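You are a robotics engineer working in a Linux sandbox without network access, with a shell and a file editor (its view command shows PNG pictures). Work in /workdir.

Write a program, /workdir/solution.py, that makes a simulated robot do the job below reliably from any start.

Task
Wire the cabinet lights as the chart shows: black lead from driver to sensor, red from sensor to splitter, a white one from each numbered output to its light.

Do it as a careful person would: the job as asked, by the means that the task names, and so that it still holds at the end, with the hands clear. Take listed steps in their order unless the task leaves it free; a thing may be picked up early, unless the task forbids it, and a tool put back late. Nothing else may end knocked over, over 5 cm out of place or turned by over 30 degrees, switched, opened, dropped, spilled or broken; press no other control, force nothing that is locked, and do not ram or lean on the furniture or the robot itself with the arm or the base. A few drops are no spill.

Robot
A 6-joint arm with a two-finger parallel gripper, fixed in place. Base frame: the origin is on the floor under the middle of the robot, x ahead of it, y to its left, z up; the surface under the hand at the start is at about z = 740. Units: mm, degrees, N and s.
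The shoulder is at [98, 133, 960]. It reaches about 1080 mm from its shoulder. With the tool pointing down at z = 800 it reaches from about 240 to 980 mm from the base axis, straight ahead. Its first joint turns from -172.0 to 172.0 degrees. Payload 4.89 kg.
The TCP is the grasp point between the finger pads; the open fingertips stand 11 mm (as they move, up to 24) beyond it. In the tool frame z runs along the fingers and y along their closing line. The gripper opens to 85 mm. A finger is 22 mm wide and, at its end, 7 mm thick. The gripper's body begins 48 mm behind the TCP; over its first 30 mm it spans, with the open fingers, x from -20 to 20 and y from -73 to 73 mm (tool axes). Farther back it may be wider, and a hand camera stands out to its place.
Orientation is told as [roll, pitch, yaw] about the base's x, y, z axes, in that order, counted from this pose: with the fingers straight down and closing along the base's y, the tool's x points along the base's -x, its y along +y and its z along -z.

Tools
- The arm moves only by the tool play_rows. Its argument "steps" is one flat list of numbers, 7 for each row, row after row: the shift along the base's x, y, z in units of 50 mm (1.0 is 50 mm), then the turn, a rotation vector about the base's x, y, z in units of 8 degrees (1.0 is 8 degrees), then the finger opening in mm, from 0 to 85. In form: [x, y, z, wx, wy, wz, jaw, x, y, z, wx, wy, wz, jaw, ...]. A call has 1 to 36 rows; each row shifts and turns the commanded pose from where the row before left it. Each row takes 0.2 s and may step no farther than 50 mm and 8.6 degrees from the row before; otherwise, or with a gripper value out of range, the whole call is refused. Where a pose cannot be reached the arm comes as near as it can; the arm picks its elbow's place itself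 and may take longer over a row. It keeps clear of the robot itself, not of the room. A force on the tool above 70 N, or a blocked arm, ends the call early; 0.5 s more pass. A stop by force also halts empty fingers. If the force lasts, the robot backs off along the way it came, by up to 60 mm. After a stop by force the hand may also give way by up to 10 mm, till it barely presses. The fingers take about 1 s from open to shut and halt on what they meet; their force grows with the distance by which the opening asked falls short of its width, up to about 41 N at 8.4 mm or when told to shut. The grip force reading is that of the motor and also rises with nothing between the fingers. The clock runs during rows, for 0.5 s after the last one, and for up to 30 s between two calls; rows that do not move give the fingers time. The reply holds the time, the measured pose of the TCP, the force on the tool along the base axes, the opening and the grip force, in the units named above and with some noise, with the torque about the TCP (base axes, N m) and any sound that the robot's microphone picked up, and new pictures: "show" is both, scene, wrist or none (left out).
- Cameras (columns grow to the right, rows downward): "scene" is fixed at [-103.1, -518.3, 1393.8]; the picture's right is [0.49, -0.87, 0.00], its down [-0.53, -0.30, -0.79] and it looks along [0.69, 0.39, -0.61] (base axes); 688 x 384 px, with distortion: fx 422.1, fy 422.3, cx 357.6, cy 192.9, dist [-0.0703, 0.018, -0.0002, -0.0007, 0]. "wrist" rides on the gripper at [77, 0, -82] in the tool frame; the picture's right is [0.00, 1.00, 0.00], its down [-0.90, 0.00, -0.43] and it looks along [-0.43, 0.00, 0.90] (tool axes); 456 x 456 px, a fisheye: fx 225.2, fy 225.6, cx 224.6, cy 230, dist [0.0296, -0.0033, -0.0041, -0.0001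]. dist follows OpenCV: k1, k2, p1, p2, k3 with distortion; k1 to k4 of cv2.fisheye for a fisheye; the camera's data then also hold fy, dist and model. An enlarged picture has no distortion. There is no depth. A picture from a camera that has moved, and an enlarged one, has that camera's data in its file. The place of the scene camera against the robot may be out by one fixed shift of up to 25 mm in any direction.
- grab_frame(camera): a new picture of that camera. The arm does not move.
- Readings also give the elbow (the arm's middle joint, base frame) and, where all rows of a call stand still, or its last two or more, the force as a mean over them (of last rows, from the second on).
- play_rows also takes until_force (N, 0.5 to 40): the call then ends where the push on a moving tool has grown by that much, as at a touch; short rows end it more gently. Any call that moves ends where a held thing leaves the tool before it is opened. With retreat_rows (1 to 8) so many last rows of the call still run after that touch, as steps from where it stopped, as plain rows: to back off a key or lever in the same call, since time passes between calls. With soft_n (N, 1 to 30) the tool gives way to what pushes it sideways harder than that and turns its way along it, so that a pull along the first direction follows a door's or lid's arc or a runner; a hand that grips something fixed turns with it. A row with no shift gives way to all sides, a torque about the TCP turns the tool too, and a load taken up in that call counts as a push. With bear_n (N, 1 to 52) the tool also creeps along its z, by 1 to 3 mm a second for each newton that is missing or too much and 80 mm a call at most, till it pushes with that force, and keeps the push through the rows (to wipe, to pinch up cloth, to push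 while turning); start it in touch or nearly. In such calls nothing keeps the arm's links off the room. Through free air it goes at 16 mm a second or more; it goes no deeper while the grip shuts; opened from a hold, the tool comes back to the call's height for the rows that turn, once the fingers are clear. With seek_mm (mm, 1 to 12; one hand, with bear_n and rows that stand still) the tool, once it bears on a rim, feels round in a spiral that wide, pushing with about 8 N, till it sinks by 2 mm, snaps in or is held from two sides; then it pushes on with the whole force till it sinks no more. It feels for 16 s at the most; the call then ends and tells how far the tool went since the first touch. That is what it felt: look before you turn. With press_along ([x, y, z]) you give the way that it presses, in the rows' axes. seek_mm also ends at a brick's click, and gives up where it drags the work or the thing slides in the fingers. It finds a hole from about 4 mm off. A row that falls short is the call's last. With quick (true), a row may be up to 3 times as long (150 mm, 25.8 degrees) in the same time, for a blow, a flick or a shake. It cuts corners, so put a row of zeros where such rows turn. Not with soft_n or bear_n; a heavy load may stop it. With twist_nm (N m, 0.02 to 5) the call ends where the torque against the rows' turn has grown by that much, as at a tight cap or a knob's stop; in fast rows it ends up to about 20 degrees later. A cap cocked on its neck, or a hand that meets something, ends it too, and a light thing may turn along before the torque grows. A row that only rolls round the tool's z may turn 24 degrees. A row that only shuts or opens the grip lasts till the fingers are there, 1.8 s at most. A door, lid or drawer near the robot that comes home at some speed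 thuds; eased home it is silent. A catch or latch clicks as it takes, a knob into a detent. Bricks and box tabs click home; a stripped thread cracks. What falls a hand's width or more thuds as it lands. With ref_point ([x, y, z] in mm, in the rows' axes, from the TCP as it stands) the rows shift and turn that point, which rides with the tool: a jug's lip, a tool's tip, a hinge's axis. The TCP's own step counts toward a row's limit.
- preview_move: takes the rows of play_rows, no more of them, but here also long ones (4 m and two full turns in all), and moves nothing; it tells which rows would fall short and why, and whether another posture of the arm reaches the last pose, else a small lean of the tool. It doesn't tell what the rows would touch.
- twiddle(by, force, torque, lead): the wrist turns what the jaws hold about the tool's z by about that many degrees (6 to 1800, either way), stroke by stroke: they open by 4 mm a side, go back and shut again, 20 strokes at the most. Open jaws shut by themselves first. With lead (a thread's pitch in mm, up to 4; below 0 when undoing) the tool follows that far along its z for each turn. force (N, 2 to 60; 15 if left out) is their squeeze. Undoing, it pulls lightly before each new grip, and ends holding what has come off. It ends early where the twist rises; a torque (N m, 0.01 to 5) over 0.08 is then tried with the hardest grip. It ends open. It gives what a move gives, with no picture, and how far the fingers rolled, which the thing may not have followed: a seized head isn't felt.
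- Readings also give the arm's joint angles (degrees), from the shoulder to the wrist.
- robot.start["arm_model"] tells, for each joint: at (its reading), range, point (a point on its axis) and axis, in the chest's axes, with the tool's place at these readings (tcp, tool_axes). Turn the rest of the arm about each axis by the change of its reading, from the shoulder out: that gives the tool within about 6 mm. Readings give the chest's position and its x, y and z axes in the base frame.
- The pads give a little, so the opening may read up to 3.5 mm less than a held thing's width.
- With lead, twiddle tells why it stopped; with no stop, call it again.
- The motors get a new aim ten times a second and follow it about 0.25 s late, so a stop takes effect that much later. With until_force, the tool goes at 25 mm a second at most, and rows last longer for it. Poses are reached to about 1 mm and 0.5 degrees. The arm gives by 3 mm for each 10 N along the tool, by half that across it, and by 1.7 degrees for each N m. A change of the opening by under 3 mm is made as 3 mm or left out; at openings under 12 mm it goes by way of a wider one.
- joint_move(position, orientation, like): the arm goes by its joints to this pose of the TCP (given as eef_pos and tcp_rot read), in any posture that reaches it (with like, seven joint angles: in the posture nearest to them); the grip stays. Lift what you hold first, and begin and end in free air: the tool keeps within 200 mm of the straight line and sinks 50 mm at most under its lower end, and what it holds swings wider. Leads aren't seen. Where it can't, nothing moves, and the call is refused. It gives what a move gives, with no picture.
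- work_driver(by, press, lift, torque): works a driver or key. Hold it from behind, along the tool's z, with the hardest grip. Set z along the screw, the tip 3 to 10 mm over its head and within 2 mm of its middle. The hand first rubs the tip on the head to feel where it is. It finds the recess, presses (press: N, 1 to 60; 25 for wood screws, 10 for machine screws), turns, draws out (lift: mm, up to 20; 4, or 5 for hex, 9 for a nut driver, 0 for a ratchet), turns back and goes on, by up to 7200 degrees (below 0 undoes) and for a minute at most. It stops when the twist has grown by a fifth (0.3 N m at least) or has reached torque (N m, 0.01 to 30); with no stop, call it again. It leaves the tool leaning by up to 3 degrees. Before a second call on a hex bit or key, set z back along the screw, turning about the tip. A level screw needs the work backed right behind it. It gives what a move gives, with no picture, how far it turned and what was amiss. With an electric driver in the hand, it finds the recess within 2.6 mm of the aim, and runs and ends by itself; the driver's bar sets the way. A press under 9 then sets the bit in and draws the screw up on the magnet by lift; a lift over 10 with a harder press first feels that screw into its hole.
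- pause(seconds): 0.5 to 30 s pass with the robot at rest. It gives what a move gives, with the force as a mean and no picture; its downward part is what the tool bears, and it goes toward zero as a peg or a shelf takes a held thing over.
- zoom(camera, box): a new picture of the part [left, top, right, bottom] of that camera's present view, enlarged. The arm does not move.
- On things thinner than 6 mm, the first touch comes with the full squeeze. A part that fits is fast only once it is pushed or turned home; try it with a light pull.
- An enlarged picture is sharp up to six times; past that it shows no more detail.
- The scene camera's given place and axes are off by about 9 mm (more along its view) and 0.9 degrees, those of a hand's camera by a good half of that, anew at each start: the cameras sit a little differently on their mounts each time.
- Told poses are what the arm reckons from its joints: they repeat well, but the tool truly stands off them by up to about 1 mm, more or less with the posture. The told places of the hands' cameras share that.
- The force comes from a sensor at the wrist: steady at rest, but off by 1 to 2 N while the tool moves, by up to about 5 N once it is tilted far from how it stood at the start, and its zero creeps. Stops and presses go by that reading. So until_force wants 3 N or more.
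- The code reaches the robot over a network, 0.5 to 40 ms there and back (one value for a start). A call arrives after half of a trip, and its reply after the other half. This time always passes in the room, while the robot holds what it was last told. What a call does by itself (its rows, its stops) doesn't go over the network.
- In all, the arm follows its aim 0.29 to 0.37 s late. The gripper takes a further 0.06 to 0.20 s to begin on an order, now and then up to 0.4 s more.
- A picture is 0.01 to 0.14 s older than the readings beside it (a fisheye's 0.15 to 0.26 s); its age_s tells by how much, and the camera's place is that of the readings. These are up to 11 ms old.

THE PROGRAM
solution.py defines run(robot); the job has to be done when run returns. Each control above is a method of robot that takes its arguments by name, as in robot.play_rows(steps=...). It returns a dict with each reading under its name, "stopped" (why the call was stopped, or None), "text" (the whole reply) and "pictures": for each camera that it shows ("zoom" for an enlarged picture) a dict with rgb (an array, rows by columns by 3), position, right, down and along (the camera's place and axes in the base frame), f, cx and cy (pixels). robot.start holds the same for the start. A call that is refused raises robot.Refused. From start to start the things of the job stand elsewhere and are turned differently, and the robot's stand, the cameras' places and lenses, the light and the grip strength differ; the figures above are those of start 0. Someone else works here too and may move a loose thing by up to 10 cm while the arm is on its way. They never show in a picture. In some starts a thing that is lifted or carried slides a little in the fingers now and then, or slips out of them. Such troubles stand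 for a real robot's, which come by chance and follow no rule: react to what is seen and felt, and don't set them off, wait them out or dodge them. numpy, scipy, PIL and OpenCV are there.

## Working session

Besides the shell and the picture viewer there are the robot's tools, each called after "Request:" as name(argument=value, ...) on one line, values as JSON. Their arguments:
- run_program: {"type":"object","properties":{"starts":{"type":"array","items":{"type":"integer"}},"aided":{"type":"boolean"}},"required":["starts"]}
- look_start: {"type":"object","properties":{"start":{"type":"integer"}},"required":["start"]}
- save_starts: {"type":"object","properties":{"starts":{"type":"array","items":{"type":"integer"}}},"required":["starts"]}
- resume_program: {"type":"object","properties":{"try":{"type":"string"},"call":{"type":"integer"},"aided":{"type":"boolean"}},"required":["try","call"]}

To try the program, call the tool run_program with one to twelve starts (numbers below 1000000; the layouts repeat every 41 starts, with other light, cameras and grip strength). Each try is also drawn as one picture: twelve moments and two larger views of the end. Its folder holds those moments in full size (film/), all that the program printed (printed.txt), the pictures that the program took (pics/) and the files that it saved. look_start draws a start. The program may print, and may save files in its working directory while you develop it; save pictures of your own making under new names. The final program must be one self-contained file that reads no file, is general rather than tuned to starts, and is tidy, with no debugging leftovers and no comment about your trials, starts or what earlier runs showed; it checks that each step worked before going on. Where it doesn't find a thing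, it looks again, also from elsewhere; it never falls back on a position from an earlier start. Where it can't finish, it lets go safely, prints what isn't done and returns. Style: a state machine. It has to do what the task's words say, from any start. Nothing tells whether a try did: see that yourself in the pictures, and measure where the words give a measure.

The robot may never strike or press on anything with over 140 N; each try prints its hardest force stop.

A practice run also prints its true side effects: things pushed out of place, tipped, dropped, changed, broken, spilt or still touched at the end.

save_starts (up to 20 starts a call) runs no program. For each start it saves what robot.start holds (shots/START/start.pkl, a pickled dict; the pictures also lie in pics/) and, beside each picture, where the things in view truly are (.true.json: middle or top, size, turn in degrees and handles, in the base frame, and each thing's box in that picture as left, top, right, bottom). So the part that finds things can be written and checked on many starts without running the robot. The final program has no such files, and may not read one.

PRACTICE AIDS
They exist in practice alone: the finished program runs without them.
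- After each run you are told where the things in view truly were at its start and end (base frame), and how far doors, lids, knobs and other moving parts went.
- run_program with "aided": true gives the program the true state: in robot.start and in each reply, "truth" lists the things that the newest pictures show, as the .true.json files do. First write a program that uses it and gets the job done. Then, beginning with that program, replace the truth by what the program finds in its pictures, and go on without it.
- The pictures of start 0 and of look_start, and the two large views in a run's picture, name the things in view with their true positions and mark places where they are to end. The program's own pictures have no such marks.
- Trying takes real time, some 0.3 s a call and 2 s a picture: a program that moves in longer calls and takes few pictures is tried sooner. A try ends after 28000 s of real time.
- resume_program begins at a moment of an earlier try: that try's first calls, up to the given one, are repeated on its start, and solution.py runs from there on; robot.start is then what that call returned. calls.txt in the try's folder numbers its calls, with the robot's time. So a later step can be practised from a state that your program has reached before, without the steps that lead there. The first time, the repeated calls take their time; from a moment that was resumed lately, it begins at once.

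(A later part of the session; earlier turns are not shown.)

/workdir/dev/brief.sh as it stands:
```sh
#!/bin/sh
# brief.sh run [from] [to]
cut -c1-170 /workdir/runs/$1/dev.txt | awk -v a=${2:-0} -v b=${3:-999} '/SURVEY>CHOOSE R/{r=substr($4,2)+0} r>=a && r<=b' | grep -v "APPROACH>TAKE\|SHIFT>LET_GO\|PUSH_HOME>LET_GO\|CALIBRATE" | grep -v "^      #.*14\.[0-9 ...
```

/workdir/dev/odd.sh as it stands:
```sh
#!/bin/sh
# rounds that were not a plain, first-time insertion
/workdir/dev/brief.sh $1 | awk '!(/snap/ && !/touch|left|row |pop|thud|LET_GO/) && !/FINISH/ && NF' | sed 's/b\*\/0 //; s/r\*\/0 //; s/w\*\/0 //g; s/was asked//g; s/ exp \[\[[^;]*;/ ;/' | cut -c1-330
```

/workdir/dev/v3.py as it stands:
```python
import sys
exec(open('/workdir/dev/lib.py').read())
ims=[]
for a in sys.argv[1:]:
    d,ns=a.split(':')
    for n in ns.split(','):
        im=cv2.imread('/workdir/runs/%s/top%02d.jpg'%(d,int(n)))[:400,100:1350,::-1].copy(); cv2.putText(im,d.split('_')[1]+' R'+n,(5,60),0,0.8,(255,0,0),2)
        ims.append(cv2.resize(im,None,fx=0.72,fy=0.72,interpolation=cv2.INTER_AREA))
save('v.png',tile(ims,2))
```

View /workdir/dev/v.png

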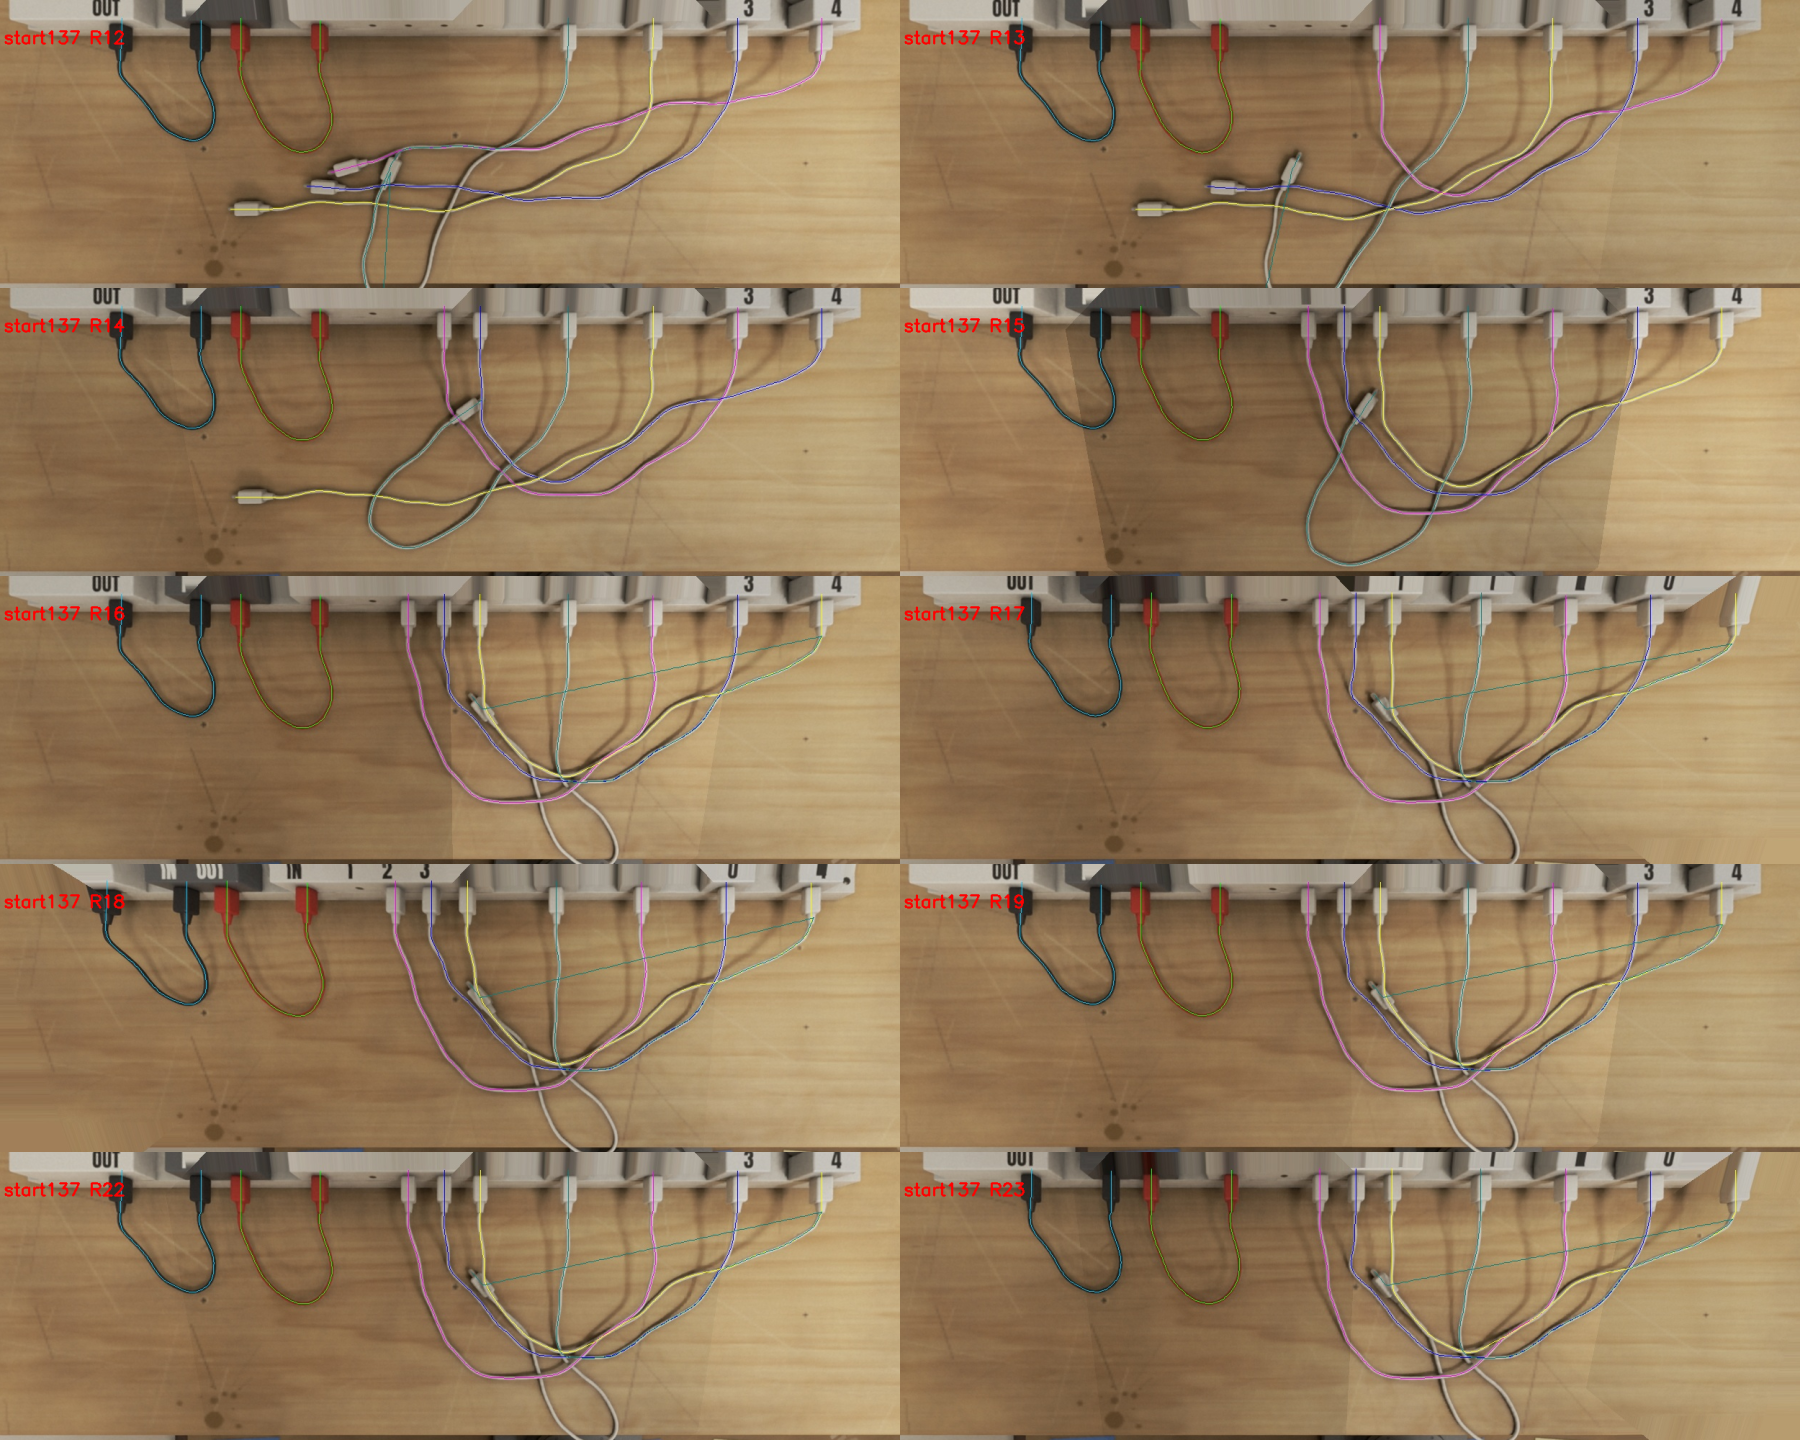

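```bash
cd /workdir; python dev/v3.py 021_start121:8,9,10,11,13,15,16,17,21,27
```

```text
(no output)
```

View /workdir/dev/v.png

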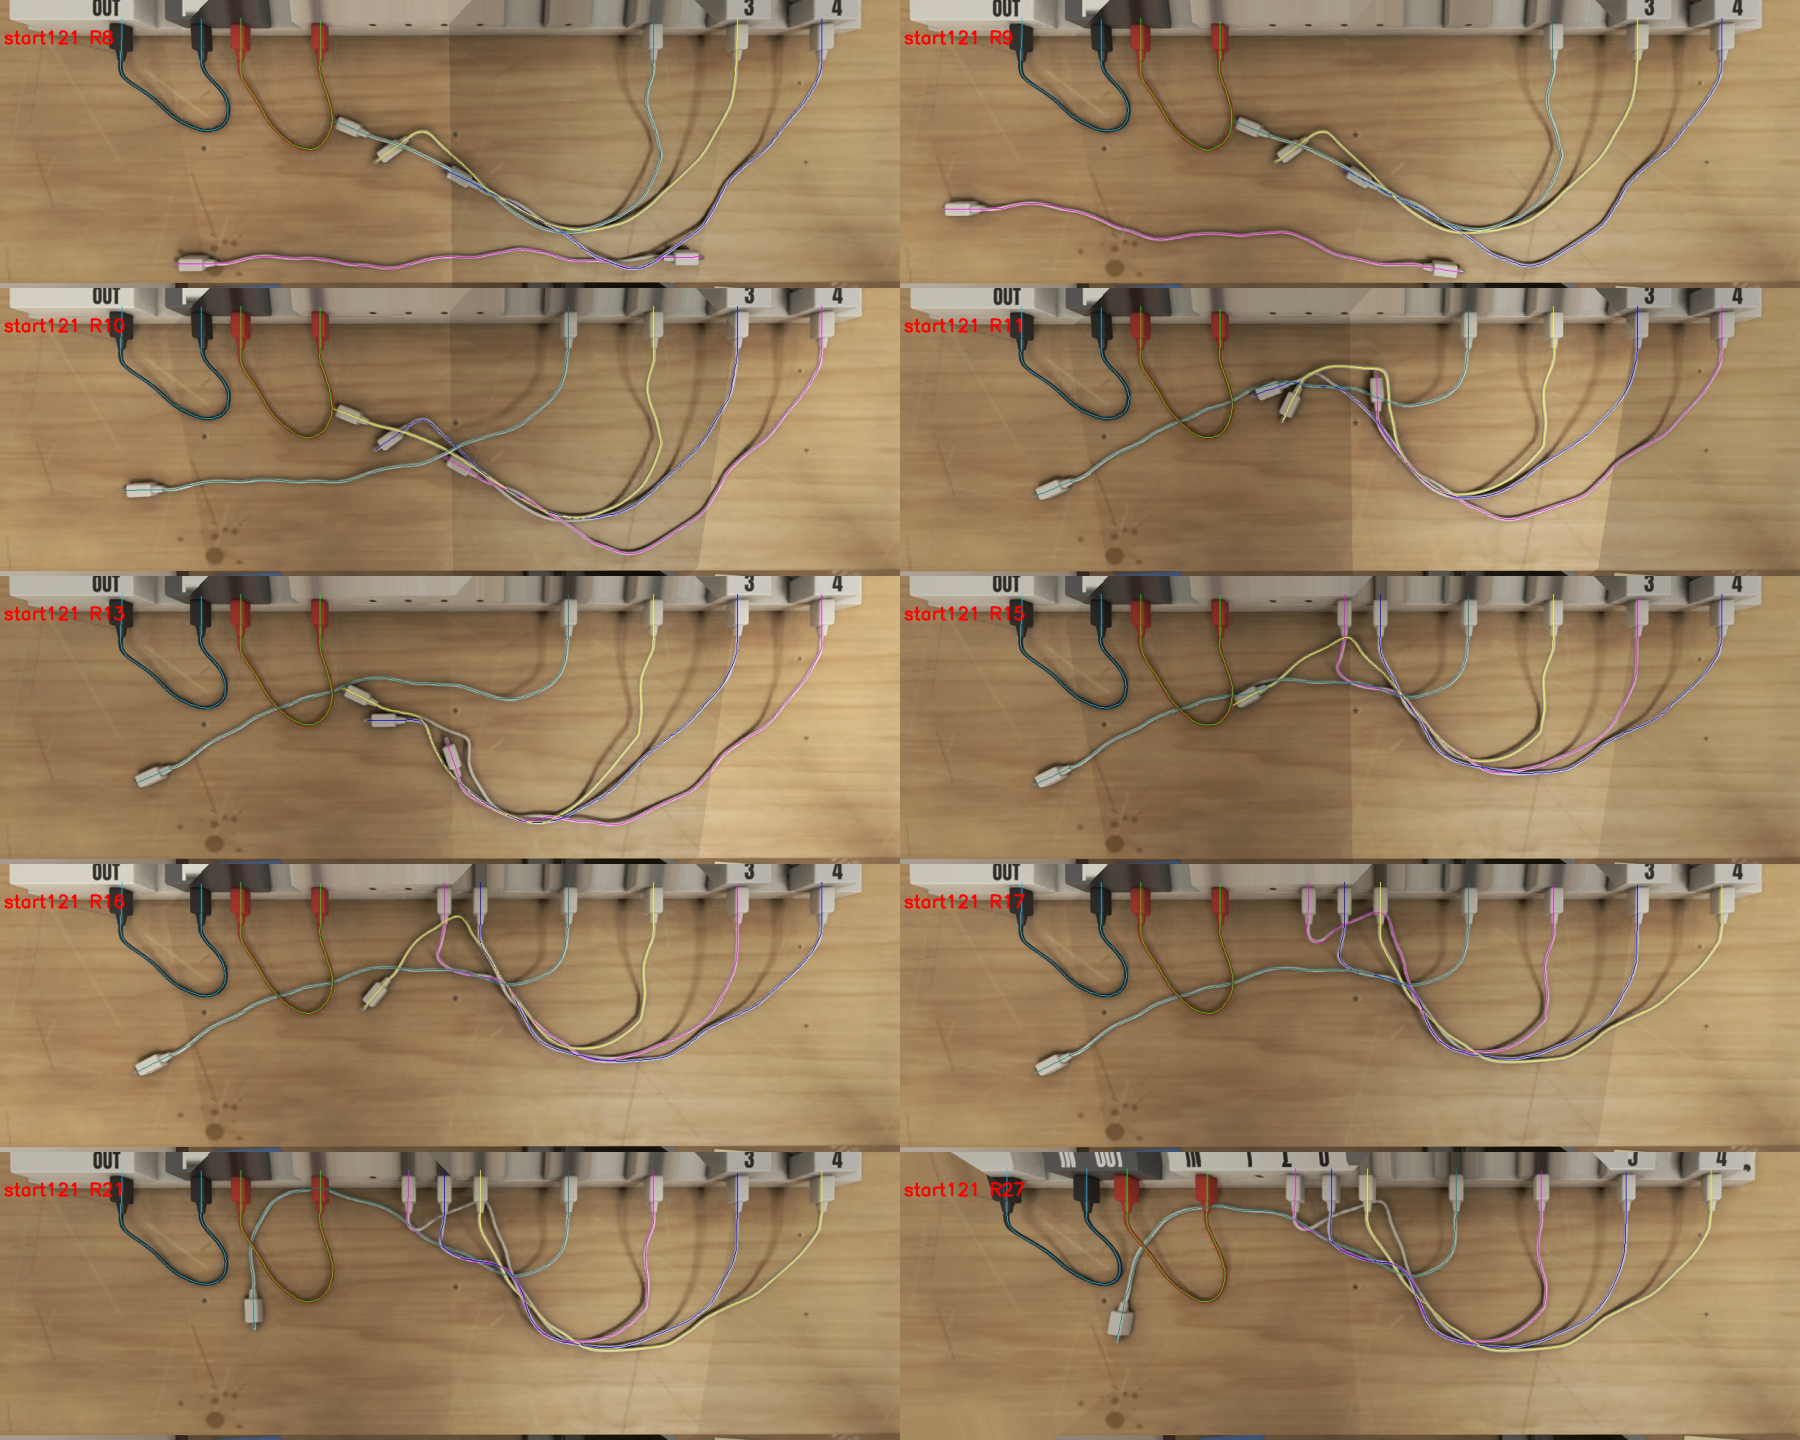

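```bash
cd /workdir; awk '/R10 /,/R12 /' runs/021_start121/dev.txt | cut -c1-200 | head -60; for n in 102 111 112 113 114 116 119 120; do echo "=== $n"; dev/odd.sh 021_start$n | cut -c1-200; done
```

```text
#244 479s SURVEY>CHOOSE R10 b*/0 r*/0 w0.74/21 w0.92/36 w0.97/36 w0.95/166
#244 479s CHOOSE>APPROACH output 4 | flanks w [ 340. -156.] h150 c2.1 j26 g5.5 a-2,0  way [340, -156, 58] [361, -115, 58]
#246 489s APPROACH>TAKE [ 346.4 -159.6] h160
#249 495s TAKE>CARRY w14.0 z29.0
      #255 [360.8 -39.3  61.1] [0.2 0.1 0.1] 14.0   
      #256 [360.9 -30.5  60.5] [ 2.5 -1.8  1.2] 14.0   
      #257 [360.8 -29.7  60.4] [ 3.8 -4.1  4.7] 14.0   
      #258 [360.8 -22.8  60.2] [  3.3 -13.5   6.8] 14.0 snap  
      #259 [360.7 -25.6  60. ] [ 2.7  9.4 -0.7] 14.0   
      #260 [360.7 -26.8  60.2] [ 0.7  9.5 -8.2] 14.0   
      #261 [360.7 -22.9  60.4] [  3.8 -12.2  -2. ] 14.0   
      #262 [360.9 -24.9  60.4] [  2.3  14.3 -10. ] 14.0   
      #263 [360.9 -26.1  60. ] [2.2 6.2 7.2] 14.0   
      #264 [360.6 -22.9  58. ] [  4.6 -15.2  10.3] 14.0   
      #265 [361.  -24.8  57.5] [0.8 9.7 2.2] 14.0   
      #266 [361.1 -27.4  62.6] [  0.7   8.  -12.5] 14.0   
      #267 [360.6 -26.5  63.2] [  4.2 -22.5  -3.6] 14.0   
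      #268 [360.9 -27.3  62.7] [  1.4   7.5 -11.3] 14.0   
      #269 [360.5 -28.1  56.5] [ 3.8 -0.7  9.8] 14.0   
      #270 [360.4 -26.7  53.6] [  6.  -25.8  11.8] 14.0   
      #271 [360.5 -26.8  53.1] [3.2 4.1 3. ] 14.0   
      #272 [360.8 -27.5  56. ] [ 2.5  5.2 -8.3] 14.0   
      #273 [360.8 -22.4  57.3] [  3.7 -28.2   2.4] 14.0   
      #274 [360.8 -21.3  57.5] [  4.9 -33.    3.6] 14.0   
      #275 [360.7 -19.1  58. ] [  6.6 -37.4   5.9] 14.0   
      #276 [360.7 -17.3  57.9] [  6.9 -40.6   5.4] 14.0   
      #277 [360.9 -15.5  57.7] [  7.  -43.4   6.6] 14.0   
      #278 [360.6 -13.3  57.6] [  5.3 -46.2   7.2] 14.0   
      #279 [360.8 -12.7  57.2] [  5.6 -50.7   6.3] 14.0   
      #280 [360.7 -11.8  57.3] [  7.7 -59.6   8. ] 14.0   
      #281 [360.3 -78.7  58.9] [0.3 0.6 0. ] 14.0 pop  
#281 542s PUSH_HOME>LET_GO 
#290 554s SURVEY>CHOOSE R11 b*/0 r*/0 w0.86/49 w0.81/1 w0.97/1 w0.96/163
      #294 [ -0.3 -16.5  56.9] [ 1.1 -1.7  1.8] 14.0  stopped in row 10: touch was asked; the commanded pose now lies on the row's line, as far  
      #302 [ 79.7 -15.7  57.4] [ 2.  -2.2  2.8] 14.0  stopped in row 11: touch was asked; the commanded pose now lies on the row's line, as far  
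      #310 [119.7 -16.4  55.6] [ 0.7 -2.6  2.3] 14.0  stopped in row 11: touch was asked; the commanded pose now lies on the row's line, as far  
      #318 [200.  -16.3  55.8] [ 1.6 -2.7  1.6] 14.0  stopped in row 9: touch was asked; the commanded pose now lies on the row's line, as far a 
      #326 [701.6 -16.6  55.8] [ 1.6 -2.8  3.6] 14.0  stopped in row 10: touch was asked; the commanded pose now lies on the row's line, as far  
      #334 [620.  -15.2  57.9] [-0.3  0.   0.3] 14.0  stopped in row 9: touch was asked; the commanded pose now lies on the row's line, as far a 
      #342 [534.8 -16.7  56.2] [ 0.8 -2.7  3.8] 14.0  stopped in row 10: touch was asked; the commanded pose now lies on the row's line, as far  
      #350 [449.8 -16.6  56.2] [ 1.3 -2.6  2.7] 14.0  stopped in row 9: touch was asked; the commanded pose now lies on the row's line, as far a 
#354 712s PRESS_AGAIN>SURVEY 
#359 715s SURVEY>CHOOSE R12 b*/0 r*/0 w0.87/133 w0.81/1 w0.96/1 w0.96/164
=== 102
#125 198s R5 w0.57/158 w0.87/173 w0.89/174 w0.81/170 ; SHIFT | cable w [580. -51.] h-4 c1.0 j14 g0.0 a0,0 way 138 -116 0 ; #129 [580.7 -51.6 24.4] [0.4 0.1 1.2] 13.7 13: touch  ; TAKE>SHIFT w2.9 z24.5
#141 235s R6 w0.63/150 w0.87/146 w0.00/60 w0.72/60 ; SHIFT | ends w [545. -9.] h6 c3.3 j36 g9.0 a0,-6 (90, 0, -12) way 169 -62 0 ; APPROACH>SURVEY [545.1 -8.7] h6
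#148 244s R7 w0.31/146 w0.87/173 w0.73/50 w0.48/16 ; SHIFT | ends w [545. -9.] h6 c5.3 j36 g9.0 a0,-6 (90, 0, -12) way 169 -62 0 ; APPROACH>SURVEY [544.6 -8.7] h6
#155 254s R8 w0.16/138 w0.87/173 w0.72/42 w0.47/22 ; SHIFT | cable w [218. -60.] h6 c1.3 j14 g0.0 a0,0 (0, 0, 15) way 90 -156 0 ; #159 [224.6 -59.5 26.2] [0.1 0.6 0.9] 13.7 13: touch  ; TAKE>SHIFT w2.
#200 352s R10 w0.00/94 w0.87/150 w0.77/126 w0.80/94 ; CHOOSE>SURVEY
#205 357s R11 w0.77/139 w0.00/129 w0.00/129 w0.75/129 ; CHOOSE>SURVEY
#210 363s R12 w0.00/102 w0.89/153 w0.86/102 w0.73/148 ; SHIFT | cable w [429. -62.] h25 c1.0 j14 g0.0 a0,0 way 138 -116 0 ; #214 [429.6 -62.1 24.5] [ 0.2 -0.1 0.8] 14.4 13: touch  ; TAKE>SHIFT w2.9 z2
#278 488s R15 w0.77/50 w0.96/50 w0.95/178 w0.94/177 ; light 3 | flanks w [ 800. -130.] h-4 c1.1 j26 g2.0 a-2,0 (0, 0, -22) way [660, -80, 60] ; TAKE>CARRY w14.1 z26.9
#309 547s R16 w0.45/19 w0.96/23 w0.96/89 w0.94/157 ; SHIFT | cable w [ 624. -139.] h26 c1.0 j14 g0.0 a0,0 way 85 -31 0 ; #313 [ 622.5 -137.6 24.3] [0.3 0.4 0.6] 14.1 13: touch  ; TAKE>SHIFT w2.9 z24.3
#325 582s R17 w0.60/19 w0.96/30 w0.96/31 w0.94/143 ; light 3 | flanks w [ 432. -155.] h145 c2.1 j26 g5.5 a-2,0 way [580, -80, 130] ; APPROACH>SURVEY [ 431.5 -155.1] h145
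#332 593s R18 w0.56/9 w0.96/3 w0.96/3 w0.94/157 ; light 3 | flanks w [ 412. -146.] h160 c2.1 j26 g5.5 a-2,0 way [620, -80, 200] ; APPROACH>SURVEY [ 411.7 -145.5] h160
#339 605s R19 w0.26/16 w0.95/7 w0.96/7 w0.94/159 ; SHIFT | cable w [ 502. -166.] h-174 c1.0 j14 g0.0 a0,0 way 85 31 0 ; #343 [ 501.6 -166. 24.3] [0.4 0.1 0.2] 14.1 13: touch  ; TAKE>SHIFT w2.9 z24.3
#355 640s R20 w0.55/6 w0.71/6 w0.88/16 w0.95/140 ; light 3 | flanks w [ 757. -186.] h111 c0.9 j26 g1.5 a-2,0 (0, -10, 0) way [660, -160, 200] ; TAKE>LET_GO w19.2 z28.3
#368 669s R21 w0.57/13 w0.71/13 w0.88/26 w0.95/142 ; light 3 | flanks w [ 759. -186.] h111 c2.3 j26 g1.5 a-8,0 (0, -10, 0) way [660, -160, 200] ; TAKE>LET_GO w19.6 z28.3
#381 698s R22 w0.56/21 w0.70/18 w0.88/34 w0.94/144 ; light 3 | flanks w [ 764. -186.] h100 c3.2 j26 g2.0 a-2,0 (0, 0, -12) way [660, -80, 200] ; TAKE>LET_GO w19.6 z26.8
#394 727s R23 w0.56/21 w0.71/20 w0.87/38 w0.94/148 ; SHIFT | flanks w [ 337. -102.] h169 c0.3 j26 g2.0 a0,0 way -46 39 0 ; TAKE>SHIFT w14.1 z25.6
#410 762s R24 w0.52/3 w0.96/2 w0.81/2 w0.94/114 ; light 3 | flanks w [ 433. -131.] h144 c3.0 j26 g1.0 a-2,0 (0, 18, 0) way [540, -80, 200] ; APPROACH>SURVEY [ 433. -131.] h144
#417 774s R25 w0.49/6 w0.81/6 w0.81/10 w0.95/97 ; CHOOSE>SURVEY
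#422 782s R26 w0.45/10 w0.94/10 w0.71/10 w0.96/141 ; light 3 | flanks w [ 446. -141.] h131 c4.4 j26 g1.0 a-8,0 (0, -18, 0) way [620, -80, 130] ; APPROACH>SURVEY [ 445.8 -141. ] h131
#429 793s R27 w0.47/24 w0.94/13 w0.73/13 w0.95/146 ; light 3 | flanks w [ 424. -123.] h135 c4.4 j26 g1.0 a-2,0 (0, 18, 0) way [580, -80, 200] ; APPROACH>SURVEY [ 423.9 -123.1] h135
#436 804s R28 w0.23/51 w0.94/12 w0.72/12 w0.96/112 ; SHIFT | cable w [ 525. -231.] h157 c1.8 j14 g0.0 a0,0 way 138 116 0 ; #440 [ 524.8 -230.5 24.1] [0.8 0.5 0.4] 14.4 13: touch  ; TAKE>SHIFT w2.9 z24
#452 841s R29 w0.48/49 w0.83/29 w0.71/99 w0.96/83 ; light 3 | flanks w [ 765. -184.] h85 c4.5 j26 g1.5 a-2,0 (0, -10, 0) way [620, -80, 200] ; APPROACH>SURVEY [ 764.5 -183.7] h85
#459 855s R30 w0.28/1 w0.83/41 w0.70/76 w0.96/81 ; CHOOSE>SURVEY
#464 864s R31 w0.39/31 w0.82/31 w0.88/53 w0.92/92 ; SHIFT | flanks w [321. -62.] h168 c0.3 j26 g2.0 a0,0 way -56 -21 0 ; TAKE>SHIFT w14.1 z25.8
#480 899s R32 w0.65/62 w0.87/33 w0.78/11 w0.92/99 ; light 3 | flanks w [ 744. -175.] h70 c2.5 j26 g1.0 a-2,0 (0, -18, 0) way [660, -80, 60] ; TAKE>CARRY w14.1 z29.5
#511 958s R33 w0.78/28 w0.88/28 w0.78/16 w0.93/94 ; SHIFT | ends w [631. -83.] h125 c2.2 j36 g9.0 a0,0 (-90, 0, 0) way 18 30 0 ; #515 [630.7 -82.6 33.7] [0.4 0.3 0. ] 35.9 13: touch  ; TAKE>SHIFT w27.
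#527 990s R34 w0.76/34 w0.87/34 w0.78/19 w0.93/85 ; light 3 | flanks w [647. -56.] h110 c0.4 j26 g2.0 a-2,0 way [580, -80, 200] ; TAKE>CARRY w14.1 z25.9
#558 1055s R35 w0.81/39 w0.86/39 w0.74/10 w0.92/73 ; light 3 | flanks w [625. -86.] h118 c3.3 j26 g1.5 a-2,0 (0, 10, -12) way [540, -80, 200] ; TAKE>CARRY w14.1 z30.2
#589 1122s R36 w0.78/43 w0.88/43 w0.75/10 w0.92/66 ; SHIFT | flanks w [265. -80.] h168 c0.3 j26 g2.0 a0,0 way -90 -156 0 ; TAKE>SHIFT w14.1 z25.3 ; #600 [ 175. -238.9 169.5] [ 0.7 1.1 -0.9] 23.9 thud 
#605 1160s R37 w0.76/55 w0.76/25 w0.88/31 w0.83/151 ; SHIFT | flanks w [ 152. -216.] h-171 c0.8 j26 g5.5 a0,0 way -90 0 0 ; TAKE>SHIFT w14.1 z29.6
#650 1247s R39 w0.79/77 w0.93/164 w0.90/79 w0.89/173 ; output 4 | flanks w [ 263. -196.] h-162 c1.3 j26 g1.0 a-2,0 (0, 18, 0) way [272, -193, 58] [361, -115, 58] ; TAKE>CARRY w15.2 z30.4
#682 1308s R40 w0.93/124 w0.93/176 w0.91/124 w0.89/174 ; output 4 | flanks w [352. -73.] h91 c0.4 j26 g2.0 a-2,0 way [352, -115, 58] [361, -115, 58] ; TAKE>LET_GO w19.2 z26.5
#695 1331s R41 w0.93/143 w0.93/176 w0.92/143 w0.88/174 ; output 4 | flanks w [352. -73.] h91 c2.0 j26 g2.0 a-8,0 way [352, -115, 58] [361, -115, 58] ; TAKE>LET_GO w19.2 z25.6
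=== 111
#22 27s R1 b0.63/111 r0.95/127 w0.73/116 w0.77/118 w0.92/126 w0.76/117 ; SHIFT | ends b [ 26. -19.] h176 c2.6 j36 g9.0 a0,0 (90, 0, 12) way -10 -59 0 ; #26 [ 26.2 -24.7 31. ] [-0.9 -0.4 0.1] 36.4 13: 
#170 313s R7 w0.72/44 w0.79/169 w0.83/172 w0.96/44 ; SHIFT | cable w [ 611. -129.] h-12 c1.3 j14 g0.0 a0,0 (0, 0, -15) way 45 78 0 ; #174 [ 604.9 -126.6 26.4] [0.5 0.3 0.6] 14.0 13: touch  ; TAKE>SHIF
#186 349s R8 w0.91/175 w0.75/167 w0.58/129 w0.95/147 ; SHIFT | cable w [454. -77.] h36 c1.0 j14 g0.0 a0,0 way 16 -89 0 ; #190 [454. -76.7 24.3] [-0. 0.3 0.1] 14.8 13: touch  ; TAKE>SHIFT w2.9 z24.5 ; 
#202 380s R9 w0.64/51 w0.92/176 w0.83/171 w0.82/171 ; light 2 | flanks w [ 618. -180.] h-6 c1.1 j26 g2.0 a-2,0 (0, 0, -22) way [615, -120, 130] ; TAKE>CARRY w14.0 z26.8 ; #210 [ 608.6 -125.8 150. ] [-
#255 479s R11 w0.61/82 w0.78/159 w0.92/167 w0.95/177 ; SHIFT | cable w [493. -78.] h49 c1.0 j14 g0.0 a0,0 way -16 -89 0 ; #259 [493.3 -78.2 24.3] [0.5 0.5 0.7] 13.7 13: touch  ; TAKE>SHIFT w3.2 z24.3 
#271 511s R12 w0.77/103 w0.67/164 w0.93/176 w0.93/176 ; SHIFT | flanks w [250. -90.] h155 c0.8 j26 g5.5 a0,0 way -65 -113 0 ; TAKE>SHIFT w14.0 z29.3 ; #279 [ 184.2 -200.9 32.6] [1.1 1.3 1.1] 14.0 6: t
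#340 642s R15 w0.76/165 w0.93/176 w0.94/177 ; SHIFT | cable w [244. -96.] h144 c1.0 j14 g0.0 a0,0 way 100 -84 0 ; #344 [244.9 -95.8 24.1] [0.3 0.5 0.2] 14.0 13: touch  ; TAKE>SHIFT w2.9 z24.2
#434 804s R19 ; #438 [ -0.4 -16.8 56.2] [ 0.8 -2.5 0.8] 14.0 9: touch  ; #446 [ 79.9 -13.9 55. ] [-0.3 0.1 1.8] 14.0 10: touch  ; #454 [120.1 -16.6 55.4] [ 0.4 -2.6 2.9] 14.0 9: touch  ; #462 [200. -1
=== 112
#124 201s R5 w0.87/173 w0.87/173 w0.81/170 w0.89/174 ; SHIFT | ends w [462. -14.] h1 c2.6 j36 g9.0 a0,0 (90, 0, -12) way 169 -62 0 ; #128 [461. -17.1 32.8] [ 0.1 -0.7 1. ] 36.1 13: touch  ; TAKE>SHIFT
#191 342s R8 w0.76/69 w0.65/79 w0.95/80 w0.95/43 ; light 2 | flanks w [ 666. -114.] h9 c1.7 j26 g1.0 a-2,0 (0, -18, -12) way [575, -80, 130] ; APPROACH>SURVEY [ 666.4 -114.1] h9
#198 356s R9 w0.75/67 w0.50/2 w0.95/67 w0.96/2 ; CHOOSE>SURVEY
#203 365s R10 w0.65/13 w0.67/76 w0.94/152 w0.95/13 ; light 1 | flanks w [ 549. -128.] h29 c2.3 j26 g5.5 a-2,0 way [450, -80, 60] ; TAKE>CARRY w14.3 z29.3 ; #210 [ 498.2 -100.6 68.2] [ 4.7 3.5 -0.4] 14
#245 444s R12 w0.74/7 w0.95/177 w0.96/7 w0.94/151 ; light 2 | flanks w [ 669. -117.] h0 c3.1 j26 g1.0 a-5,0 (0, -18, -12) way [535, -80, 200] ; APPROACH>SURVEY [ 668.9 -117.3] h0
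#252 456s R13 w0.51/1 w0.95/169 w0.94/1 w0.94/169 ; light 2 | flanks w [ 631. -122.] h5 c2.1 j26 g5.5 a-2,0 way [615, -120, 130] ; APPROACH>SURVEY [ 631.1 -122.5] h5
#259 467s R14 w0.26/3 w0.94/169 w0.96/3 w0.95/170 ; light 2 | flanks w [ 632. -122.] h-180 c3.3 j26 g5.5 a-2,0 way [575, -80, 130] ; APPROACH>SURVEY [ 632.1 -122.5] h-180
#266 480s R15 w0.73/0 w0.94/141 w0.96/0 w0.94/142 ; CHOOSE>SURVEY
#271 486s R16 w0.00/0 w0.94/139 w0.95/0 w0.95/139 ; CHOOSE>SURVEY
#276 492s R17 w0.73/1 w0.94/141 w0.94/1 w0.93/142 ; SHIFT | flanks w [ 675. -119.] h-171 c5.1 j26 g1.0 a0,0 (0, 18, 25) way -56 21 0 ; APPROACH>SURVEY [ 675.2 -118.8] h-171
#283 505s R18 w0.75/1 w0.94/177 w0.94/1 w0.93/176 ; SHIFT | flanks w [ 139. -158.] h-175 c0.3 j26 g2.0 a0,0 way -180 0 0 ; TAKE>SHIFT w14.1 z25.4
=== 113
#48 69s R2 b0.83/171 r0.94/177 w0.80/170 w0.72/166 w0.89/174 w0.92/176 ; SHIFT | cable b [ 86. -150.] h8 c1.0 j14 g0.0 a0,0 way -90 0 0 ; #52 [ 85.6 -150.4 25.1] [-0.3 0.3 1.4] 13.7 13: touch  ; TAKE>
#64 102s R3 b0.80/170 r0.94/177 w0.77/168 w0.79/169 w0.92/176 w0.89/174 ; SHIFT | flanks w [ 619. -228.] h-5 c0.3 j26 g2.0 a0,0 way 56 21 0 ; TAKE>SHIFT w13.9 z26.0
#184 322s R8 w0.79/169 w0.76/168 w0.89/175 w0.86/132 ; SHIFT | ends w [482. -11.] h6 c3.1 j36 g9.0 a0,-3 (90, 0, -20) way 90 -156 0 ; APPROACH>SURVEY [482. -11.2] h6
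#191 330s R9 w0.83/171 w0.38/149 w0.89/175 w0.86/173 ; SHIFT | cable w [273. -36.] h32 c1.8 j14 g0.0 a0,0 (0, 0, -15) way 90 -156 0 ; #195 [267. -39.5 27.2] [0.1 0.3 1.4] 13.7 13: touch  ; TAKE>SHIFT 
#258 462s R12 w0.74/79 w0.81/71 w0.87/81 w0.89/79 ; light 1 | flanks w [ 665. -112.] h9 c2.8 j26 g1.0 a-8,0 (0, 18, -22) way [370, -80, 200] ; #262 [ 648.6 -122.1 31.1] [-1.4 -0.2 1.6] 25.9 12: touch 
#313 570s R14 w0.89/175 w0.91/35 w0.89/35 ; SHIFT | cable w [ 210. -140.] h-179 c1.0 j14 g0.0 a0,0 way 85 31 0 ; #317 [ 210.5 -140.2 24.9] [0.1 1.4 1.5] 14.4 13: touch  ; TAKE>SHIFT w1.9 z24.8
=== 114
#125 198s R5 w0.77/168 w0.76/168 w0.92/176 w0.89/174 ; light 4 | flanks w [ 614. -112.] h-11 c0.8 j26 g2.0 a-2,0 (0, 0, -12) way [625, -80, 200] ; TAKE>CARRY w14.0 z25.7
#238 440s R9 w0.76/128 w0.96/3 w0.96/3 w0.96/178 ; SHIFT | flanks w [ 230. -167.] h174 c0.8 j26 g5.5 a0,0 way -169 -62 0 ; TAKE>SHIFT w14.0 z29.6
#280 523s R11 w0.96/4 w0.96/4 w0.95/117 w0.96/117 ; CHOOSE>SURVEY
#285 530s R12 w0.96/7 w0.95/7 w0.96/117 w0.96/117 ; CHOOSE>SURVEY
#290 537s R13 w0.95/7 w0.97/7 w0.92/117 w0.94/117 ; SHIFT | flanks w [233. -93.] h165 c2.2 j26 g1.0 a6,0 (0, 18, 15) way 33 12 0 ; TAKE>SHIFT w14.8 z32.2
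#306 569s R14 w0.96/9 w0.96/9 w0.92/118 w0.94/118 ; SHIFT | flanks w [ 235. -113.] h-180 c0.3 j26 g2.0 a0,0 way 27 -22 0 ; TAKE>SHIFT w14.0 z26.8
#322 602s R15 w0.96/1 w0.96/1 w0.92/117 w0.95/117 ; SHIFT | flanks w [ 260. -133.] h-178 c0.3 j26 g2.0 a0,0 way 27 -22 0 ; TAKE>SHIFT w14.0 z25.8
#338 636s R16 w0.96/1 w0.96/1 w0.92/117 w0.94/117 ; SHIFT | flanks w [ 281. -156.] h-168 c0.3 j26 g2.0 a0,0 way 27 22 0 ; TAKE>SHIFT w14.0 z25.9
#458 852s R21 ; #462 [ -0.3 -17.5 56.7] [-2.3 -1.4 -0.3] 14.0 10: touch  ; #470 [ 79.5 -16.5 57. ] [ 1.8 -4.2 1.8] 14.0 10: touch  ; #478 [119.3 -16.3 56.7] [ 1.3 -2.5 2.9] 14.0 10: touch  ; #486 [199
=== 116
#255 436s R10 w0.57/47 w0.96/162 w0.96/178 ; output 3 | flanks w [ 178. -160.] h-169 c2.1 j26 g5.5 a-2,0 way [187, -157, 58] [325, -157, 58] ; APPROACH>SURVEY [ 177.5 -159.6] h-169
#262 450s R11 w0.54/18 w0.96/178 w0.96/178 ; output 3 | flanks w [ 263. -139.] h12 c2.1 j26 g5.5 a-2,0 way [263, -139, 58] [325, -115, 58] ; APPROACH>SURVEY [ 262.6 -138.9] h12
#269 462s R12 w0.56/30 w0.96/178 w0.96/178 ; output 3 | flanks w [ 219. -151.] h-166 c2.1 j26 g5.5 a-2,0 way [228, -149, 58] [325, -128, 58] ; APPROACH>SURVEY [ 218.8 -151. ] h-166
#276 476s R13 w0.60/62 w0.96/178 w0.96/178 ; output 3 | flanks w [ 301. -141.] h-4 c2.1 j26 g5.5 a-2,0 way [301, -141, 58] [325, -115, 58] ; APPROACH>SURVEY [ 301.2 -141.4] h-4
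#283 489s R14 w0.28/94 w0.96/178 w0.96/178 ; output 3 | flanks w [ 178. -159.] h-168 c3.5 j26 g5.5 a-8,0 way [187, -157, 58] [325, -157, 58] ; APPROACH>SURVEY [ 177.5 -159.3] h-168
#290 502s R15 w0.00/13 w0.96/140 w0.95/140 ; CHOOSE>SURVEY
#295 509s R16 w0.29/47 w0.96/178 w0.96/178 ; output 3 | flanks w [ 296. -140.] h0 c3.4 j26 g5.5 a-5,0 way [296, -140, 58] [325, -115, 58] ; APPROACH>SURVEY [ 296.5 -140.2] h0
#302 521s R17 w0.14/62 w0.96/178 w0.96/178 ; SHIFT | flanks w [ 89. -198.] h-164 c0.3 j26 g2.0 a0,0 way 33 -12 0 ; TAKE>SHIFT w14.0 z26.1
#318 554s R18 w0.51/5 w0.96/133 w0.96/178 ; output 3 | flanks w [ 228. -149.] h-152 c3.3 j26 g5.5 a-2,0 way [232, -148, 58] [325, -115, 58] ; APPROACH>SURVEY [ 228.1 -148.9] h-152
#325 568s R19 w0.59/86 w0.96/178 w0.96/178 ; output 3 | flanks w [ 264. -139.] h8 c4.1 j26 g5.5 a-2,0 way [264, -139, 58] [325, -115, 58] ; APPROACH>SURVEY [ 263.9 -138.8] h8
#332 579s R20 w0.30/31 w0.96/178 w0.96/178 ; SHIFT | flanks w [ -10. -171.] h-176 c0.3 j26 g2.0 a0,0 way 33 -12 0 ; TAKE>SHIFT w14.0 z25.6
#348 611s R21 w0.58/3 w0.97/142 w0.96/143 ; output 3 | flanks w [ 285. -148.] h175 c4.5 j26 g5.5 a-2,0 way [285, -148, 58] [325, -115, 58] ; APPROACH>SURVEY [ 285.4 -147.8] h175
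#355 622s R22 w0.00/20 w0.96/139 w0.96/139 ; CHOOSE>SURVEY
#360 629s R23 w0.48/79 w0.94/177 w0.95/177 ; output 3 | flanks w [ 241. -138.] h-12 c4.6 j26 g1.0 a-8,0 (0, -18, 0) way [241, -138, 58] [325, -115, 58] ; APPROACH>SURVEY [ 241.5 -138.1] h-12
#367 643s R24 w0.24/73 w0.93/176 w0.95/177 ; SHIFT | cable w [ 373. -164.] h170 c1.0 j14 g0.0 a0,0 way 33 -12 0 ; #371 [ 373.4 -163.4 24.3] [-1.3 -1.3 0.7] 13.7 13: touch  ; TAKE>SHIFT w2.9 z24.3
=== 119
#47 77s R2 b0.90/172 r0.89/175 w0.76/34 w0.86/165 w0.88/174 w0.79/102 ; sensor in | flanks b [ 149. -109.] h-16 c2.1 j26 g5.5 a-2,0 way [149, -109, 58] [80, -65, 58] ; APPROACH>SURVEY [ 148.7 -109.4] 
#54 92s R3 b0.46/127 r0.90/175 w0.85/38 w0.85/172 w0.79/113 w0.88/174 ; sensor in | flanks b [ 148. -109.] h-16 c3.5 j26 g5.5 a-8,0 way [148, -109, 58] [80, -65, 58] ; APPROACH>SURVEY [ 148.4 -109.2] 
#61 106s R4 b0.23/137 r0.89/175 w0.77/41 w0.85/172 w0.80/125 w0.89/175 ; SHIFT | cable b [ 68. -108.] h13 c1.0 j14 g0.0 a0,0 way -85 -31 0 ; APPROACH>SURVEY [ 68.5 -108.1] h13
#68 120s R5 b0.23/138 r0.90/175 w0.84/45 w0.85/173 w0.89/174 w0.80/120 ; SHIFT | cable b [ 39. -113.] h2 c1.0 j14 g0.0 a0,0 way -90 0 0 ; APPROACH>SURVEY [ 38.8 -112.9] h2
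#75 133s R6 b0.23/138 r0.89/174 w0.84/43 w0.89/174 w0.86/173 w0.80/126 ; SHIFT | cable w [ 191. -105.] h179 c1.0 j14 g0.0 a0,0 way -6 34 0 ; #79 [ 190.8 -103.9 24.1] [0.3 0.2 1.8] 13.7 13: touch  ; TA
#117 209s R8 r0.89/175 w0.77/42 w0.85/173 w0.88/174 w0.84/108 ; SHIFT | ends r [401. -14.] h166 c3.1 j36 g9.0 a0,3 (-90, 0, -20) way -30 -52 0 ; TAKE>SHIFT w25.9 z31.8
#260 474s R14 w0.83/48 w0.95/59 w0.91/159 w0.92/111 ; SHIFT | cable w [ 365. -159.] h0 c1.6 j14 g0.0 a0,0 way -169 -62 0 ; #264 [ 365.1 -157.5 24.3] [0.4 0.1 0.5] 13.7 13: touch  ; TAKE>SHIFT w2.4 z24
=== 120
#125 208s R5 w0.75/167 w0.90/175 w0.78/169 w0.93/176 ; SHIFT | ends w [536. -12.] h12 c3.2 j36 g9.0 a0,-6 (90, 0, -12) way 138 -116 0 ; TAKE>SHIFT w26.0 z31.6
#219 386s R9 w0.56/81 w0.89/36 w0.87/48 w0.94/127 ; SHIFT | flanks w [ 116. -133.] h171 c0.3 j26 g2.0 a0,0 way -46 -39 0 ; TAKE>SHIFT w14.0 z26.6
#235 420s R10 w0.64/78 w0.88/16 w0.86/54 w0.94/162 ; SHIFT | cable w [495. -39.] h18 c1.6 j14 g0.0 a0,0 (0, 0, -15) way 45 -78 0 ; #239 [488.6 -41.5 26.1] [-1.1 0.9 0.6] 13.7 13: touch  ; TAKE>SHIFT w
```

```bash
cd /workdir; grep -h -o "stopped in row [0-9]*: [a-z ]*" runs/0[12]*/dev.txt | sed 's/row [0-9]*//' | sort | uniq -c; grep -l "left the\|leaves\|slip" runs/0*/dev.txt; grep -h "left the\|leaves\|slip" runs/0*/dev.txt | cut -c1-200; ls runs/021_start102; sed -n 1,5p runs/021_start102/calls.txt; awk '/R15 /,/R16 /' runs/021_start102/dev.txt | cut -c1-200
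```

```text
      4 stopped in : the force on the tool passed its limit at 
      3 stopped in : the held thing left the tool
    242 stopped in : touch was asked
runs/018_start14/dev.txt
runs/018_start5/dev.txt
      #166 [394.9 -28.2  35.1] [-0.1 -2.2  5.2] 0.0  stopped in row 1: the held thing left the tool; the commanded pose is now the measured one 
      #250 [ 153.6 -143.5   34.5] [ 0.5 -1.   2.6] 0.0  stopped in row 2: the held thing left the tool; the commanded pose is now the measured one 
      #266 [ 264.5 -158.4   85.7] [-0.1  0.1 -0.1] 0.0  stopped in row 7: the held thing left the tool; the commanded pose is now the measured one 
calls.txt
dev.txt
film
film.png
log.pkl
pics
printed.txt
solution.py
top01.jpg
top02.jpg
top03.jpg
top04.jpg
top05.jpg
top06.jpg
top07.jpg
top08.jpg
top09.jpg
top10.jpg
top11.jpg
top12.jpg
top13.jpg
top14.jpg
top15.jpg
top16.jpg
top17.jpg
top18.jpg
top19.jpg
top20.jpg
top21.jpg
top22.jpg
top23.jpg
top24.jpg
top25.jpg
top26.jpg
top27.jpg
top28.jpg
top29.jpg
top30.jpg
top31.jpg
top32.jpg
top33.jpg
top34.jpg
top35.jpg
top36.jpg
top37.jpg
top38.jpg
top39.jpg
top40.jpg
top41.jpg
top42.jpg
top43.jpg
top44.jpg
top45.jpg
top46.jpg
1 2.5 s play_rows
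2 6.0 s play_rows
3 6.1 s grab_frame
4 9.6 s play_rows
5 9.6 s zoom
#278 488s SURVEY>CHOOSE R15 b*/0 r*/0 w0.77/50 w0.96/50 w0.95/178 w0.94/177
#278 488s CHOOSE>APPROACH light 3 | flanks w [ 800. -130.] h-4 c1.1 j26 g2.0 a-2,0 (0, 0, -22) way [660, -80, 60] exp [[620, -50], [320, -109]]
#280 496s APPROACH>TAKE [ 803.  -129.6] h-5
#283 502s TAKE>CARRY w14.1 z26.9
      #288 [620.  -47.5  59.3] [ 0.5 -0.6  0.1] 14.1   
      #289 [620.7 -38.6  57.3] [ 0.4 -0.5  0.2] 14.1   
      #290 [619.7 -38.2  57.3] [ 0.3 -0.6  0. ] 14.1   
      #291 [619.5 -28.   57.6] [ 0.5 -0.6  0.1] 14.1   
      #292 [619.9 -22.2  56.9] [ 2.7 -1.4 -1. ] 14.1   
      #293 [620.3 -19.7  56.9] [ 1.4 -3.9 -0.2] 14.1   
      #294 [620.1 -18.9  57. ] [ 1.8 -7.4 -0.4] 14.1   
      #295 [620.2 -18.7  57.1] [ -1.5 -16.4   0.1] 14.1   
      #296 [620.3 -18.5  57.2] [ -3.4 -22.9   0.6] 14.1   
      #297 [620.3 -18.4  57.4] [ -5.1 -32.1   1.1] 14.1   
      #298 [620.3 -18.   57.5] [ -7.7 -38.7   1.4] 14.1   
      #299 [620.4 -17.9  57.6] [-10.8 -48.2   3.2] 14.1   
      #300 [619.7 -88.2  57.6] [0.5 0.  0.2] 14.1   
#300 534s PUSH_HOME>LET_GO 
#309 547s SURVEY>CHOOSE R16 b*/0 r*/0 w0.45/19 w0.96/23 w0.96/89 w0.94/157
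```

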